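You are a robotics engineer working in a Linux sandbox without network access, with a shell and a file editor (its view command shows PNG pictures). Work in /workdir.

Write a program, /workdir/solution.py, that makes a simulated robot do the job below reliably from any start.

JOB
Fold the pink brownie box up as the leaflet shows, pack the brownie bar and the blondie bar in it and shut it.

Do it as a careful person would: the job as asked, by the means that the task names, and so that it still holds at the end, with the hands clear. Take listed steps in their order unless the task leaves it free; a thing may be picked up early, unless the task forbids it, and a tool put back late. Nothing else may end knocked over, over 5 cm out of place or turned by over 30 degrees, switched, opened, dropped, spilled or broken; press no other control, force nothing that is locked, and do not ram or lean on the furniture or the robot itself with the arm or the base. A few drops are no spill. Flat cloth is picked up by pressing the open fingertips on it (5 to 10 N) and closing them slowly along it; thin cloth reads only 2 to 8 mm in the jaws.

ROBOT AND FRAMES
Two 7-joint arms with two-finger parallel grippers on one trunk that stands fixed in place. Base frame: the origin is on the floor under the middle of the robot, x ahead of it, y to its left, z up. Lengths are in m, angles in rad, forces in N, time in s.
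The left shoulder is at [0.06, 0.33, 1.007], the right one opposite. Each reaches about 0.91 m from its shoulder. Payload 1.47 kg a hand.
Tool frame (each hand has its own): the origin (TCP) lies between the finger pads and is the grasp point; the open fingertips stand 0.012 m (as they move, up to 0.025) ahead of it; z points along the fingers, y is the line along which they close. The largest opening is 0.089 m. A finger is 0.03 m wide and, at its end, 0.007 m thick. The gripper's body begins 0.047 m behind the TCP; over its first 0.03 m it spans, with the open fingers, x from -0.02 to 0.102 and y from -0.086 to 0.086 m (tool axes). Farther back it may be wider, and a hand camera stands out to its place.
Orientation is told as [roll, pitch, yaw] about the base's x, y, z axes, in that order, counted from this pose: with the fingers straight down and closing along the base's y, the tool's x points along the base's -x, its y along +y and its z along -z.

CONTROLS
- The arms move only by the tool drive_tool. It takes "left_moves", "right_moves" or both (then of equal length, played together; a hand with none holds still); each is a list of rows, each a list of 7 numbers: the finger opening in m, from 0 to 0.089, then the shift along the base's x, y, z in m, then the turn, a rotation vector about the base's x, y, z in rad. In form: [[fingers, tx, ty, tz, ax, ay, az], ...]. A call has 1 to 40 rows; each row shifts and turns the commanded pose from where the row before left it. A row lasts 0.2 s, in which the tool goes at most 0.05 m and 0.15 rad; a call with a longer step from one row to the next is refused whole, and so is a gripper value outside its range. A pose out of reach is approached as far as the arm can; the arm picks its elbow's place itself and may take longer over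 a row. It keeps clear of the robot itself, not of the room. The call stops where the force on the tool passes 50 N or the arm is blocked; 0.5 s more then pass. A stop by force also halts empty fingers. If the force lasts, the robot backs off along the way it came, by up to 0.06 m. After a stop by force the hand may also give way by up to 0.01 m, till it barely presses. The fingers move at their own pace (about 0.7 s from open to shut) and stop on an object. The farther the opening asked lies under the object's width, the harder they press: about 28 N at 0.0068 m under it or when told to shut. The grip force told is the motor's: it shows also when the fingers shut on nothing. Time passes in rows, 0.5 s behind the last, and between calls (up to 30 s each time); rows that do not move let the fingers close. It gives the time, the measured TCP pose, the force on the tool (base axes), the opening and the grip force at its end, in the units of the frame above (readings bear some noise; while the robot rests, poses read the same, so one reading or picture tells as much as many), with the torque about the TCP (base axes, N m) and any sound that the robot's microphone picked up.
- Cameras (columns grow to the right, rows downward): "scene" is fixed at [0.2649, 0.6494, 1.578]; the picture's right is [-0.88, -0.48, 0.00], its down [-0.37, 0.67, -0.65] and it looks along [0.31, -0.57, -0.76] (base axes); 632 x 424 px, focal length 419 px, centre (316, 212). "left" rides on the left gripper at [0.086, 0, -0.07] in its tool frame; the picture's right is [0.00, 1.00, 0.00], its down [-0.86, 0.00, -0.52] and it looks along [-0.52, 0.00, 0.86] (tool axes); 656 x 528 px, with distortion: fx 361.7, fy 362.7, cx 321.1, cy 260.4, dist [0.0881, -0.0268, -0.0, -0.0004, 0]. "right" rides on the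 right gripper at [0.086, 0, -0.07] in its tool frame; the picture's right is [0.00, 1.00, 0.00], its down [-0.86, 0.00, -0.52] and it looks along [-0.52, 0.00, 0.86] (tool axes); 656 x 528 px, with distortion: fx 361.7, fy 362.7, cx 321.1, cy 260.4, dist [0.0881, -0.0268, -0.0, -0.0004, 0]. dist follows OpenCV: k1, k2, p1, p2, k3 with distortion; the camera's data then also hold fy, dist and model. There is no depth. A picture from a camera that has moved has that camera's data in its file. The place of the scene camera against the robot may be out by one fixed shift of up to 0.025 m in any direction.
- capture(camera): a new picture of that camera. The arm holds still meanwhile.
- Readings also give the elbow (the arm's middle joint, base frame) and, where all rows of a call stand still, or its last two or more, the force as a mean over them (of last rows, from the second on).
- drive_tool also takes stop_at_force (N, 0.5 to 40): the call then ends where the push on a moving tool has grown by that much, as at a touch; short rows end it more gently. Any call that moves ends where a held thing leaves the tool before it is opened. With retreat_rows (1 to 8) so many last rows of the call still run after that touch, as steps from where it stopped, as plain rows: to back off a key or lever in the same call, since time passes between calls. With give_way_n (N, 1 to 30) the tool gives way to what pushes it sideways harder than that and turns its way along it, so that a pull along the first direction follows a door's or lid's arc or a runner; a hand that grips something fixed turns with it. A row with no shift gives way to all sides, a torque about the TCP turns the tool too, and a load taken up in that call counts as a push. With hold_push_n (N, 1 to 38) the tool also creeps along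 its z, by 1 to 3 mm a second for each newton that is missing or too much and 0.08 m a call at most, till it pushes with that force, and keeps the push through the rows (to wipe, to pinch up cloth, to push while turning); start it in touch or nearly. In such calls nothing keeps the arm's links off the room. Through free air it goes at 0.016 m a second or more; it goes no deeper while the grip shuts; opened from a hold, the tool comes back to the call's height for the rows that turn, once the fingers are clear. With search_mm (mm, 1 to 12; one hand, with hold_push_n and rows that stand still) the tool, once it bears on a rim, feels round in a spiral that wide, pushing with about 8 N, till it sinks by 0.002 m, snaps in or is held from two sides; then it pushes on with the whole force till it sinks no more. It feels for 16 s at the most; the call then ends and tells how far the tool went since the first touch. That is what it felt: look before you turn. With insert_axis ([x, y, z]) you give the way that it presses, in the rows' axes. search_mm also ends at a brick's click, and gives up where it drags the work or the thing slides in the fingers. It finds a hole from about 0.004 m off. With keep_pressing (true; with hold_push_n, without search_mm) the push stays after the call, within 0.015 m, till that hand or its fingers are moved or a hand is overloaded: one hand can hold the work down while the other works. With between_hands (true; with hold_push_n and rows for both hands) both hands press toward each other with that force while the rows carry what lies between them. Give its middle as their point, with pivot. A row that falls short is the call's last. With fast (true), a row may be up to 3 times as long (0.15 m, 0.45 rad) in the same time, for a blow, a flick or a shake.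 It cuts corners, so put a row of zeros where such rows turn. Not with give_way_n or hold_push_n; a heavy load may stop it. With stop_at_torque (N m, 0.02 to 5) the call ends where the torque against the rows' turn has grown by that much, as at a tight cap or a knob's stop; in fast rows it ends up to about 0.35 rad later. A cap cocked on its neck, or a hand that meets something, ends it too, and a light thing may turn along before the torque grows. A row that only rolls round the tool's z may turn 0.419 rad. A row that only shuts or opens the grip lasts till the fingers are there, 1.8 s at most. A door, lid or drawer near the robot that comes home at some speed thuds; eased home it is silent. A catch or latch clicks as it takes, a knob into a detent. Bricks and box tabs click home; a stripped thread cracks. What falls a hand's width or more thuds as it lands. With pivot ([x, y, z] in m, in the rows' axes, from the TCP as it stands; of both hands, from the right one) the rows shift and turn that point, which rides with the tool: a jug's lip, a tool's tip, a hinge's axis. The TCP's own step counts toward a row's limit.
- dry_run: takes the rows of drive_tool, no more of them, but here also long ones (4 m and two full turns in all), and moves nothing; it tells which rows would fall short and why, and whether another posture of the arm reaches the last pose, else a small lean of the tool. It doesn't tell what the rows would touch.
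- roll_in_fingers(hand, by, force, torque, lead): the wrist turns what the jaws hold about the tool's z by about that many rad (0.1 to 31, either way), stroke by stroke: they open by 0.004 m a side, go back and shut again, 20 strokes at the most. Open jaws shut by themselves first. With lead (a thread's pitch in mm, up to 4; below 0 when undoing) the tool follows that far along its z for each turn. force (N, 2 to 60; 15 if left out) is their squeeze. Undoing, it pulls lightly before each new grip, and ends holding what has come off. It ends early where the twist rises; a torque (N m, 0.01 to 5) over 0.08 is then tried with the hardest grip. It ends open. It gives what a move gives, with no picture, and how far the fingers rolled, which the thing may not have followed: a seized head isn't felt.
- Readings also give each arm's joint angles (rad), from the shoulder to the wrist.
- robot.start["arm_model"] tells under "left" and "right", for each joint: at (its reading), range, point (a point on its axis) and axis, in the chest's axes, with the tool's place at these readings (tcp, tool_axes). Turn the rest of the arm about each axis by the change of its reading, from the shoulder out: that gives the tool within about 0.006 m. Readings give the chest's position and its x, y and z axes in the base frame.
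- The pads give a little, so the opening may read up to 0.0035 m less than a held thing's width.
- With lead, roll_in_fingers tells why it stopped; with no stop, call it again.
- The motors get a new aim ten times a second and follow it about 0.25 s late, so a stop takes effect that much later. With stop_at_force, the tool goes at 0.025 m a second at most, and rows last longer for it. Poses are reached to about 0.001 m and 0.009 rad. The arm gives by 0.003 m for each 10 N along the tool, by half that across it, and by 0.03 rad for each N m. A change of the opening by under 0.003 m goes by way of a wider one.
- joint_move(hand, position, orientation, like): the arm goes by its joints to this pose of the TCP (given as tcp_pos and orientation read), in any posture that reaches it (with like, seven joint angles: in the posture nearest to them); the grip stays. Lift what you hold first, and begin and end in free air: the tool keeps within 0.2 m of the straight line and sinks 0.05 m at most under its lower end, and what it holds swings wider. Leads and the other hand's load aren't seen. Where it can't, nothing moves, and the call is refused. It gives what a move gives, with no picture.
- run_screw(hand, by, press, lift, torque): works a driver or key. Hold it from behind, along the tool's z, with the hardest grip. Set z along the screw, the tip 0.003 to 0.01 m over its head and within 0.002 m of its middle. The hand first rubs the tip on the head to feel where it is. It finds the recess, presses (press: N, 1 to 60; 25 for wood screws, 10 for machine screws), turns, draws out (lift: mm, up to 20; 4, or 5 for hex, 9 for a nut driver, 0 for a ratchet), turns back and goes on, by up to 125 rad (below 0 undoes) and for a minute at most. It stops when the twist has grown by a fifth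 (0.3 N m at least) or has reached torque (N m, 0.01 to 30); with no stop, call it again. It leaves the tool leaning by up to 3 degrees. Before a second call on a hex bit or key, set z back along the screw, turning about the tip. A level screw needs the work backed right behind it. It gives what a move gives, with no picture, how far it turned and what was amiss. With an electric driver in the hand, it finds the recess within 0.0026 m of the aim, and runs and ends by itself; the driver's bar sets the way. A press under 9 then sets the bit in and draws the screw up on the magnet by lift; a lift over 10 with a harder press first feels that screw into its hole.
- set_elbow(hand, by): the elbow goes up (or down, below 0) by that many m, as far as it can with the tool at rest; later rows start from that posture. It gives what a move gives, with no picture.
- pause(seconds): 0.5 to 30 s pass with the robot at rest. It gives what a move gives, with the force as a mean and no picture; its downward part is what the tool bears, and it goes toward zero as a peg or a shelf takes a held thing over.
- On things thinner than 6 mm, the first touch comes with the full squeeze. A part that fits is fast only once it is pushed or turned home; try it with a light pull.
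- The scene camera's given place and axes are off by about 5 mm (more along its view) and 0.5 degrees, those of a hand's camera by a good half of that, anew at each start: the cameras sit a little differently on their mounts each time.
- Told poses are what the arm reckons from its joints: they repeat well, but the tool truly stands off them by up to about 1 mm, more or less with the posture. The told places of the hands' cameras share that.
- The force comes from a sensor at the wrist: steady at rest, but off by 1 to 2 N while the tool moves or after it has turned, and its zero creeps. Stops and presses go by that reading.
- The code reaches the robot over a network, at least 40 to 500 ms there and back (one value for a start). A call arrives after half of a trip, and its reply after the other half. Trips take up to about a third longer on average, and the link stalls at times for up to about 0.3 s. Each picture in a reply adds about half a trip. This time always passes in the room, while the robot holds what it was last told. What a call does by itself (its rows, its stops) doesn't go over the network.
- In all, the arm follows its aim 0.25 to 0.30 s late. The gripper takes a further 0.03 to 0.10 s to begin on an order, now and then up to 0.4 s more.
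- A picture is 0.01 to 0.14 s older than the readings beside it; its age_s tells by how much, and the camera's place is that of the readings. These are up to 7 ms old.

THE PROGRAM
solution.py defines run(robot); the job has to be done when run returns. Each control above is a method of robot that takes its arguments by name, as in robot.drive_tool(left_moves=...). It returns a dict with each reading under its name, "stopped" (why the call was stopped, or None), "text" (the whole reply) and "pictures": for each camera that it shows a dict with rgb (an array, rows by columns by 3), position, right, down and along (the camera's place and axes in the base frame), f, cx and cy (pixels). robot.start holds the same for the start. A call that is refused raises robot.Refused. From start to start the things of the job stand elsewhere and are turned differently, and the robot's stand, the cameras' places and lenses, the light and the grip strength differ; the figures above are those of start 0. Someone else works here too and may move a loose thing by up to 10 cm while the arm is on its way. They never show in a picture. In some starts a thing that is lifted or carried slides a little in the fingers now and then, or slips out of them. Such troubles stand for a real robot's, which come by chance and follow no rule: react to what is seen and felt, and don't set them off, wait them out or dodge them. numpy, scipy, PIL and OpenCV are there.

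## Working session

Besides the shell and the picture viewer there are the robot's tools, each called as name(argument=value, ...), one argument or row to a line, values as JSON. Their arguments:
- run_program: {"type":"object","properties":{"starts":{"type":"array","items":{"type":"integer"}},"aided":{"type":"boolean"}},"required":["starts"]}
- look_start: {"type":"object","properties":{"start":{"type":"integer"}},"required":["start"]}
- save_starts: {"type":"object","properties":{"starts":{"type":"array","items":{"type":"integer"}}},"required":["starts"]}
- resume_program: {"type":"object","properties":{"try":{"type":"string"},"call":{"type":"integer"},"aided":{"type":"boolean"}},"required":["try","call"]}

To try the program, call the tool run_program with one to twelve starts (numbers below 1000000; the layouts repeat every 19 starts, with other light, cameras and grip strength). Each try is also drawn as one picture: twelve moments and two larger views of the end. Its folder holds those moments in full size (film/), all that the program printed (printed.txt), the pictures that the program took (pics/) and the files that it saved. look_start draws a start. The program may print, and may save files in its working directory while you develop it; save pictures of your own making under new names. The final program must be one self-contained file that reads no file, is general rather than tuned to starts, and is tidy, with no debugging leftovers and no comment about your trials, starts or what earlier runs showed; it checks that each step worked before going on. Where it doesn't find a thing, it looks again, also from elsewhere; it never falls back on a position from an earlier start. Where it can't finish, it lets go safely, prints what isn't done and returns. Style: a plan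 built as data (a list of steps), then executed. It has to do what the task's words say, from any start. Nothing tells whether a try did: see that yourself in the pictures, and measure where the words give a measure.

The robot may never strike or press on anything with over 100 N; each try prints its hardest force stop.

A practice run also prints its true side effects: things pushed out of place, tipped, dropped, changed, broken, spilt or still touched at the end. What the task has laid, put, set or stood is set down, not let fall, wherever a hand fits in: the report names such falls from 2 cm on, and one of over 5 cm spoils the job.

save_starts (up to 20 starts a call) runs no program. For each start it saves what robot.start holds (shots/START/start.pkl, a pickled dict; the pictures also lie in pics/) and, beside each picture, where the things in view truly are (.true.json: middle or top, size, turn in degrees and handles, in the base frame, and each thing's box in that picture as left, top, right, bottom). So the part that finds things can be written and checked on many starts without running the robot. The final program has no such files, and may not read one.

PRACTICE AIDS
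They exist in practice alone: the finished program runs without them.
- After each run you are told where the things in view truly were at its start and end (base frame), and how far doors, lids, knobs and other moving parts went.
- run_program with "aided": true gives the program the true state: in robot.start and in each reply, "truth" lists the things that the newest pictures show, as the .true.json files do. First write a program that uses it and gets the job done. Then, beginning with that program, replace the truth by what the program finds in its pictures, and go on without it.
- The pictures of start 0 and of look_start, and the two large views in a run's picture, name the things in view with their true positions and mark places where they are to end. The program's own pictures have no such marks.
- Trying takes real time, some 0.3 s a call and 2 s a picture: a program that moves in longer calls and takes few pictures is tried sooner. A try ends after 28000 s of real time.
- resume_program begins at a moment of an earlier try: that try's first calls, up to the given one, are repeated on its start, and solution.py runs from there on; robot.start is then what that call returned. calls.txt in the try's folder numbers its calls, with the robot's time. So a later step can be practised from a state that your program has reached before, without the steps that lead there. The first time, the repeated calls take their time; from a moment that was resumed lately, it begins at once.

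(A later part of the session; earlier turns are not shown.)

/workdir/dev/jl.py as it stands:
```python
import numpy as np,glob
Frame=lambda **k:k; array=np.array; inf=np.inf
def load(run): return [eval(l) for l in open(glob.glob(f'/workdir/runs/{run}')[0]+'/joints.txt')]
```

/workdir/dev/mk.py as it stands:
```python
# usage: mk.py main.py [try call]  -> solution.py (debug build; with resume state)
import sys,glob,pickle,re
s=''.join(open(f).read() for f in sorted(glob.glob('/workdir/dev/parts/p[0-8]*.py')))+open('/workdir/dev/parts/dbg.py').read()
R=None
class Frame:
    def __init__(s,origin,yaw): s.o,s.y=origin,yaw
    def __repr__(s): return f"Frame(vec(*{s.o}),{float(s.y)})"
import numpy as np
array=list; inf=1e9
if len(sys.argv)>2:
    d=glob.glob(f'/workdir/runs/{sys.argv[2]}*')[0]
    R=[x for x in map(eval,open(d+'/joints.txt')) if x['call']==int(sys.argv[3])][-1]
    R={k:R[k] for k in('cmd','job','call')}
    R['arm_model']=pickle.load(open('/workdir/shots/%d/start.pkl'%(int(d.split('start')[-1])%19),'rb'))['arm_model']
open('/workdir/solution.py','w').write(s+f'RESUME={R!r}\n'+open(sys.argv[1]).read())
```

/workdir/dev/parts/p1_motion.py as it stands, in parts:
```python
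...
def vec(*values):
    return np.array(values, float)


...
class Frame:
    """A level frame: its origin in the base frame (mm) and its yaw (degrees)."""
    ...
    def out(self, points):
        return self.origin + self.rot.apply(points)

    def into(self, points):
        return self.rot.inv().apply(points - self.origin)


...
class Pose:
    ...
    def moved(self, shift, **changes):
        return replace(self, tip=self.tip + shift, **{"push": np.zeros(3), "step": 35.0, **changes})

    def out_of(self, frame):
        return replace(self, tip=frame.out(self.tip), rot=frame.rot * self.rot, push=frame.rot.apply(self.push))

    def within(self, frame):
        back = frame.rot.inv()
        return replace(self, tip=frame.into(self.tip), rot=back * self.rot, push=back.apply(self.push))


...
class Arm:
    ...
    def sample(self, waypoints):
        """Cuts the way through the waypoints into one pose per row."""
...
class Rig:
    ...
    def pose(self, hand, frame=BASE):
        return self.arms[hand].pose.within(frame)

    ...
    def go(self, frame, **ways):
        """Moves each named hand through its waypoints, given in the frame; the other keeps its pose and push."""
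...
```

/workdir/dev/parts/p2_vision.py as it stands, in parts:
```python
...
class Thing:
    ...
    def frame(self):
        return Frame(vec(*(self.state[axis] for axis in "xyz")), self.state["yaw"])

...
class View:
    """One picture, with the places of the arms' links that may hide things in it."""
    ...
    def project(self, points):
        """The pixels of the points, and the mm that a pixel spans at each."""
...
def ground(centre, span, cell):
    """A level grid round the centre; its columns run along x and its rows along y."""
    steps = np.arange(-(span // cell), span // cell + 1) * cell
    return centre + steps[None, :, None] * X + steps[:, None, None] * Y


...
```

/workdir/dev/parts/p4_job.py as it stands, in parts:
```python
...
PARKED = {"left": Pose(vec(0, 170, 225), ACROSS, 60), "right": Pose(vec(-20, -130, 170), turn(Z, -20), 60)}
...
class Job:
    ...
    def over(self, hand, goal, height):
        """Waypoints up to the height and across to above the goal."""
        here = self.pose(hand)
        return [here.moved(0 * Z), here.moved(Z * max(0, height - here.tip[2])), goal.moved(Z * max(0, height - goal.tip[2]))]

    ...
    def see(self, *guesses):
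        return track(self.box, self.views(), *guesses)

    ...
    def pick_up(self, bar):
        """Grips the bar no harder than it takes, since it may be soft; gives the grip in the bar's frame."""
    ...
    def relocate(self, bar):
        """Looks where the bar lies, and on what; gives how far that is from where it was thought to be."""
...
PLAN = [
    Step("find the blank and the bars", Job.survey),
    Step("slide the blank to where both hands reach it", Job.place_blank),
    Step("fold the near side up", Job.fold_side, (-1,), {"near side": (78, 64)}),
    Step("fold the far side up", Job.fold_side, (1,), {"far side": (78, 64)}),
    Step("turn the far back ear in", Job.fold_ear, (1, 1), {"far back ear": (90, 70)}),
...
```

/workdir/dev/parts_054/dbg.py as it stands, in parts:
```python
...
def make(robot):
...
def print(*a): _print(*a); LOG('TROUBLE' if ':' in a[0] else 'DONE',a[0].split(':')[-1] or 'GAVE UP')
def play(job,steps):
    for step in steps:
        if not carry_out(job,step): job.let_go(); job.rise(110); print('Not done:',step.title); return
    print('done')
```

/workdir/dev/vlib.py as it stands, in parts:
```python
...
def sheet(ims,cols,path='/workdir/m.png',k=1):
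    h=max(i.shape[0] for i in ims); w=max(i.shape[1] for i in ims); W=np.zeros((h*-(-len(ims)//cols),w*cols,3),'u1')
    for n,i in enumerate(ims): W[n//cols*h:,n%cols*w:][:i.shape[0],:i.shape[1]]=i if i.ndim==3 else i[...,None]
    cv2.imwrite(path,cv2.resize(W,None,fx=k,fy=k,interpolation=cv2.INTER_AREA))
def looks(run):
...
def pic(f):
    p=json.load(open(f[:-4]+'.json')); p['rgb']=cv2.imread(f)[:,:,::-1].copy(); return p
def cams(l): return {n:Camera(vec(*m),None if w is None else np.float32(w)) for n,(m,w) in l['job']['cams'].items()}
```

```bash
cd /workdir/dev; cat > m1.py <<'E'
def run(robot):
    job=make(robot); job.see({"back wall":41,"lid":6})
    job.go(left=job.over("left", PARKED["left"].moved(80 * Y), 225))
    a,b=job.bars.values(); grip=job.pick_up(a); job.relocate(b)
    o=a.frame.into(b.frame.origin); bed=grip.moved(vec(3,o[1]-np.sign(o[1])*53,0)).out_of(a.frame).within(job.box.frame)
    job.go(right=[job.pose('right').moved(3*Z),bed.moved(3*Z,step=8),bed]); job.rig.carrying=False
    job.go(right=[replace(bed,gap=46)]*3); job.lifted.clear()
    play(job,PLAN[15:17])
E
python3 mk.py m1.py 054_start46 200
```

```text
(no output)
```

resume_program(
  try="054_start46",
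  call=200,
  aided=true,
)

```text
start 46: the program ran to its end; ended at 516 s after 66 calls; force stops 0; side effects: bake brownie broken; picture: runs/055_start46/film.png
truly, at the start (base frame, m): pink brownie box middle [0.483, 0.143, 0.785], turned 6.0 degrees; brownie bar middle [0.514, -0.141, 0.8], turned -82.0 degrees; pink brownie box inside top [0.483, 0.145, 0.787], turned 6.0 degrees; blondie bar middle [0.603, -0.129, 0.8], turned -82.0 degrees; pink brownie box left back ear middle [0.372, 0.237, 0.785], turned to 0.0 degrees (shut 90.0, open 0.0); pink brownie box back wall middle [0.471, 0.249, 0.785], turned to -0.0 degrees (shut 90.0, open 0.0); pink brownie box left side middle [0.383, 0.132, 0.785], turned to -0.0 degrees (shut 90.0, open 0.0); pink brownie box left lid wing middle [0.37, 0.341, 0.785], turned to 0.0 degrees (shut 90.0, open 0.0); pink brownie box lid middle [0.46, 0.348, 0.785], turned to 0.0 degrees (shut 90.0, open 0.0); pink brownie box right back ear middle [0.571, 0.259, 0.785], turned to 0.0 degrees (shut 90.0, open 0.0); pink brownie box right side middle [0.583, 0.155, 0.785], turned to -0.0 degrees (shut 90.0, open 0.0); pink brownie box left front ear middle [0.396, 0.025, 0.785], turned to -0.0 degrees (shut 90.0, open 0.0); pink brownie box front wall middle [0.495, 0.038, 0.785], turned to -0.0 degrees (shut 90.0, open 0.0); pink brownie box right lid wing middle [0.55, 0.362, 0.785], turned to 0.0 degrees (shut 90.0, open 0.0); pink brownie box wall top middle [0.498, 0.011, 0.785], turned to -0.0 degrees (shut 90.0, open 0.0); pink brownie box lid flap middle [0.449, 0.444, 0.785], turned to 0.0 degrees (shut 90.0, open 0.0)
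truly, at the end (base frame, m): pink brownie box middle [0.492, 0.102, 0.785], turned -1.0 degrees; brownie bar middle [0.523, 0.103, 0.797], turned -91.0 degrees; pink brownie box inside top [0.492, 0.103, 0.787], turned -1.0 degrees; blondie bar middle [0.462, 0.104, 0.797], turned -91.0 degrees; pink brownie box lid flap middle [0.496, 0.309, 0.942], turned to 91.0 degrees (shut 90.0, open 0.0); pink brownie box wall top middle [0.491, 0.023, 0.833], turned to 88.9 degrees (shut 90.0, open 0.0); pink brownie box inner wall middle [0.491, 0.027, 0.809], turned to 90.2 degrees (shut 90.0, open 0.0); pink brownie box front wall middle [0.491, 0.02, 0.809], turned to 89.4 degrees (shut 90.0, open 0.0); pink brownie box left front ear middle [0.443, 0.024, 0.81], turned to 89.6 degrees (shut 90.0, open 0.0); pink brownie box right front ear middle [0.538, 0.023, 0.809], turned to 89.6 degrees (shut 90.0, open 0.0); pink brownie box left side middle [0.415, 0.103, 0.809], turned to 89.1 degrees (shut 90.0, open 0.0); pink brownie box right side middle [0.569, 0.1, 0.809], turned to 89.2 degrees (shut 90.0, open 0.0); pink brownie box left back ear middle [0.444, 0.18, 0.809], turned to 92.1 degrees (shut 90.0, open 0.0); pink brownie box right back ear middle [0.543, 0.178, 0.809], turned to 91.9 degrees (shut 90.0, open 0.0); pink brownie box lid middle [0.495, 0.271, 0.873], turned to 6.0 degrees (shut 90.0, open 0.0); pink brownie box back wall middle [0.494, 0.201, 0.801], turned to 41.3 degrees (shut 90.0, open 0.0)
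truly, parts that move: pink brownie box left back ear turns from 90 (shut) to 0 (open) degrees: 0 at the start, 0 to 161 on the way, 92.1 at the end; pink brownie box back wall turns from 90 (shut) to 0 (open) degrees: -0 at the start, -0.1 to 90.6 on the way, 41.3 at the end; pink brownie box left side turns from 90 (shut) to 0 (open) degrees: -0 at the start, -0 to 132.8 on the way, 89.1 at the end; pink brownie box left lid wing turns from 90 (shut) to 0 (open) degrees: 0 at the start, 0 to 88.8 on the way, 50.7 at the end; pink brownie box lid turns from 90 (shut) to 0 (open) degrees: 0 at the start, -1 to 18.4 on the way, 6 at the end; pink brownie box right back ear turns from 90 (shut) to 0 (open) degrees: 0 at the start, -0.8 to 160.7 on the way, 91.9 at the end; pink brownie box right side turns from 90 (shut) to 0 (open) degrees: -0 at the start, -0 to 134.6 on the way, 89.2 at the end; pink brownie box left front ear turns from 90 (shut) to 0 (open) degrees: -0 at the start, -0.1 to 160.5 on the way, 89.6 at the end
done
```

```bash
cd /workdir/dev; grep -v SEE ../runs/055_start46/log.txt | cut -c1-110 | sed 's/ tilt0//' | head -44; python3 - <<'E'
from jl import *
print([(x['call'],round(x['cmd']['right'][3]),round(x['right_gripper_width']*1e3,1),x['right_gripper_force']) for x in load('055*') if x['cmd']['right'][3]<47])
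E
```

```text
430 #203 run l[-0.1 251.4 225]g60 F[-2 -4 1] rF[-1 1 22] LS=89 RS=89 LFE=90 RFE=90 LBE=92 RBE=92 FW=89 WT=89 I
434 #204 close_in r[29 -241.7 80.9]g70 F[-0 -2 -1] LW=51 RW=45
  BAR brownie True [ 513.4 -141.6  799.9] -82 ERR[-0.6 -0.6 -0.1]-0
437 #207 descend r[29.4 -242.9 41.4]g70 F[0 -2 -1]
  BAR brownie True [ 513.3 -142.   799.9] -83 ERR[-0.7 -1.  -0.1]-1
439 #210 descend r[30 -244.2 12.1]g70 F[0 -2 -1]
441 #211 pick_up r[30 -243.8 12.2]g39 F[0 -2 -2]
  BAR blondie True [ 601.7 -127.6  799.9] -81 ERR[-1.3  1.4 -0.1]1
444 #214 run r[66.6 -241.1 12]g39 F[0 -2 -2]
446 #215 run r[66.4 -241.4 11.3]g46 F[0 -2 -1]
STEP 15 pack the brownie bar
447 #216 pack l[0.4 250.3 224]g60 F[-2 -4 1]
449 #217 close_in r[29 -243.6 80.1]g70 F[0 -2 -1]
  BAR brownie True [ 547.4 -140.4  799.9] -83 ERR[-1.6 -0.4 -0.1]-1
452 #220 stagger r[52.7 -168.6 79.8]g16 F[0 -2 -1]
454 #221 descend r[53 -168.9 12.6]g16 F[-0 -2 -1]
456 #222 stagger r[58.3 -205.3 11.8]g16 F[-0 -2 -1]
458 #223 stagger r[132.1 -299.2 80.5]g16 F[0 -2 -1]
461 #224 descend r[131.8 -298.8 12.8]g16 F[0 -2 -1]
463 #225 stagger r[124.3 -264.1 12.5]g16 F[-0 -2 -1]
465 #226 close_in r[69.2 -277.1 80.2]g70 F[-0 -2 -1]
  BAR brownie True [ 552.7 -176.1  799.9] -83 ERR[-0.3 -1.1 -0.1]-0
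468 #229 descend r[70.2 -277.2 42.8]g70 F[0 -2 -1]
  BAR brownie True [ 552.8 -176.2  799.9] -83 ERR[-0.2 -1.2 -0.1]-0
470 #232 descend r[70.8 -277.1 12.4]g70 F[0 -2 -1]
474 #234 pick_up r[69.9 -275.9 11.9]g39 F[0 -2 -2]
476 #235 pick_up r[69.9 -275.8 12]g36 F[1 -2 0]
478 #236 put_in r[50.9 -144.8 40.3]g36 F[0 -2 -2]
482 #239 put_in r[29.3 0.3 38.6]g36 F[0 -2 -2]
484 #242 set_down r[29.5 0.3 18.8]g36 F[-0 -2 -2]
485 #243 set_down r[29.9 0.8 9.2]g36 F[-0 -2 -1]
486 #244 set_down r[29.9 0.7 9.1]g53 F[0 -2 -1]
490 #245 packed r[-0.8 -39.4 129.8]g89 F[-0 -1 -0]
  BAR brownie True [517.2 103.1 796.7] -91 ERR[-3.8  0.1 -0.3]-0
STEP 16 pack the blondie bar
492 #247 pack l[-0.2 250 225]g60 F[-3 -4 1]
495 #248 close_in r[107.7 -191.6 80.4]g70 F[-0 -2 -1]
  BAR blondie True [601.1 -94.3 799.9] -81 ERR[-0.9 -0.3 -0.1]0
497 #251 descend r[113 -194.3 42]g70 F[0 -2 -1]
  BAR blondie True [601.  -94.6 799.9] -81 ERR[-1.  -0.6 -0.1]0
500 #254 descend r[113.4 -194.6 11.9]g70 F[0 -2 -1]
502 #255 pick_up r[113.1 -194.6 12.4]g43 F[-0 -2 -2]
503 #256 put_in r[76.8 -145.6 40.6]g43 F[-0 -3 -2]
507 #259 put_in r[-30.1 0.1 40]g43 F[-0 -2 -2]
[(203, 0, 0.0, 22.4), (211, 38, 39.1, 3.6), (214, 38, 39.1, 3.3), (215, 46, 46.1, 0.1), (216, 46, 46.1, 0.0), (220, 16, 16.3, 0.1), (221, 16, 16.3, 0.0), (222, 16, 16.3, 0.1), (223, 16, 16.3, 0.0), (224, 16, 16.3, 0.0), (225, 16, 16.3, 0.0), (234, 38, 38.9, 1.6), (235, 35, 35.5, 4.4), (236, 35, 35.5, 4.1), (239, 35, 35.5, 4.1), (242, 35, 35.5, 4.3), (243, 35, 35.5, 4.6), (255, 38, 43.2, 15.9), (256, 38, 43.2, 16.0), (259, 38, 43.2, 16.7), (262, 38, 43.2, 16.3), (263, 38, 43.2, 16.5)]
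```

```bash
cd /workdir/dev; ls ../runs/055_start46; grep -n -E "^(21[01]|23[2-5])\b" ../runs/055_start46/calls.txt | cut -c1-300; tail -3 ../runs/055_start46/calls.txt | cut -c1-200; cat > t18.py <<'E'
from vlib import *
ims=[]
for run in sys.argv[1:]:
  o=run
  for l in looks(run):
    t=l['bars'].get('brownie bar')
    if l['tag'] not in('pick_up','relocate','packed') or not t: continue
    C=cams(l); p=pic(l['files']['right']); v=View(C['right'],p,l['links'])
    F=Frame(vec(*t['centre'])*1e3,t['yaw']); G=F.out(ground(8*Z,62,.25)[100:-100].reshape(-1,3)).reshape(-1,497,3)
    im=sample(p['rgb'],v.project(G)[0]); g=im[:,100:400,2].astype(float); pr=np.median(g,1); d=np.diff(cv2.GaussianBlur(pr[:,None],(0,0),1.5)[:,0])
    a=40+d[40:100].argmin(); b=200+d[200:260].argmax(); o+=f" {l['call']}{l['tag'][:2]}:{(b-a)/4:.1f}"
    ims.append(cv2.putText(np.ascontiguousarray(im[:,:,::-1]),str(l['call']),(5,20),0,.7,(255,0,0),2))
  print(o)
sheet(ims,6,k=.5)
E
python3 t18.py 055_start46 054_start28 052_start24 052_start31
```

```text
calls.txt
film
film.png
joints.txt
log.txt
looks.txt
pics
printed.txt
solution.py
210:210 439.2 s drive_tool
211:211 441.2 s drive_tool
232:232 470.1 s drive_tool
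233:233 472.9 s drive_tool
234:234 473.8 s drive_tool
235:235 475.8 s drive_tool
264 512.0 s drive_tool
265 515.5 s drive_tool
266 515.8 s capture
055_start46 206re:46.0 209re:45.5 213re:37.8 219re:47.2 228re:45.8 231re:45.8 246pa:42.8 250re:40.0 253re:40.0 266pa:41.2
054_start28 216pi:44.0 229pa:40.0 232pi:42.5 246pa:40.0 249pi:39.0 261pa:54.5 264pi:39.2
052_start24 228pi:46.0 249pa:43.5 253pi:45.8 268pa:43.0 272pi:40.0 287pa:36.5
052_start31 238pi:45.2 263pa:40.0 267pi:44.5 282pa:39.5 286pi:40.0 301pa:40.0
```

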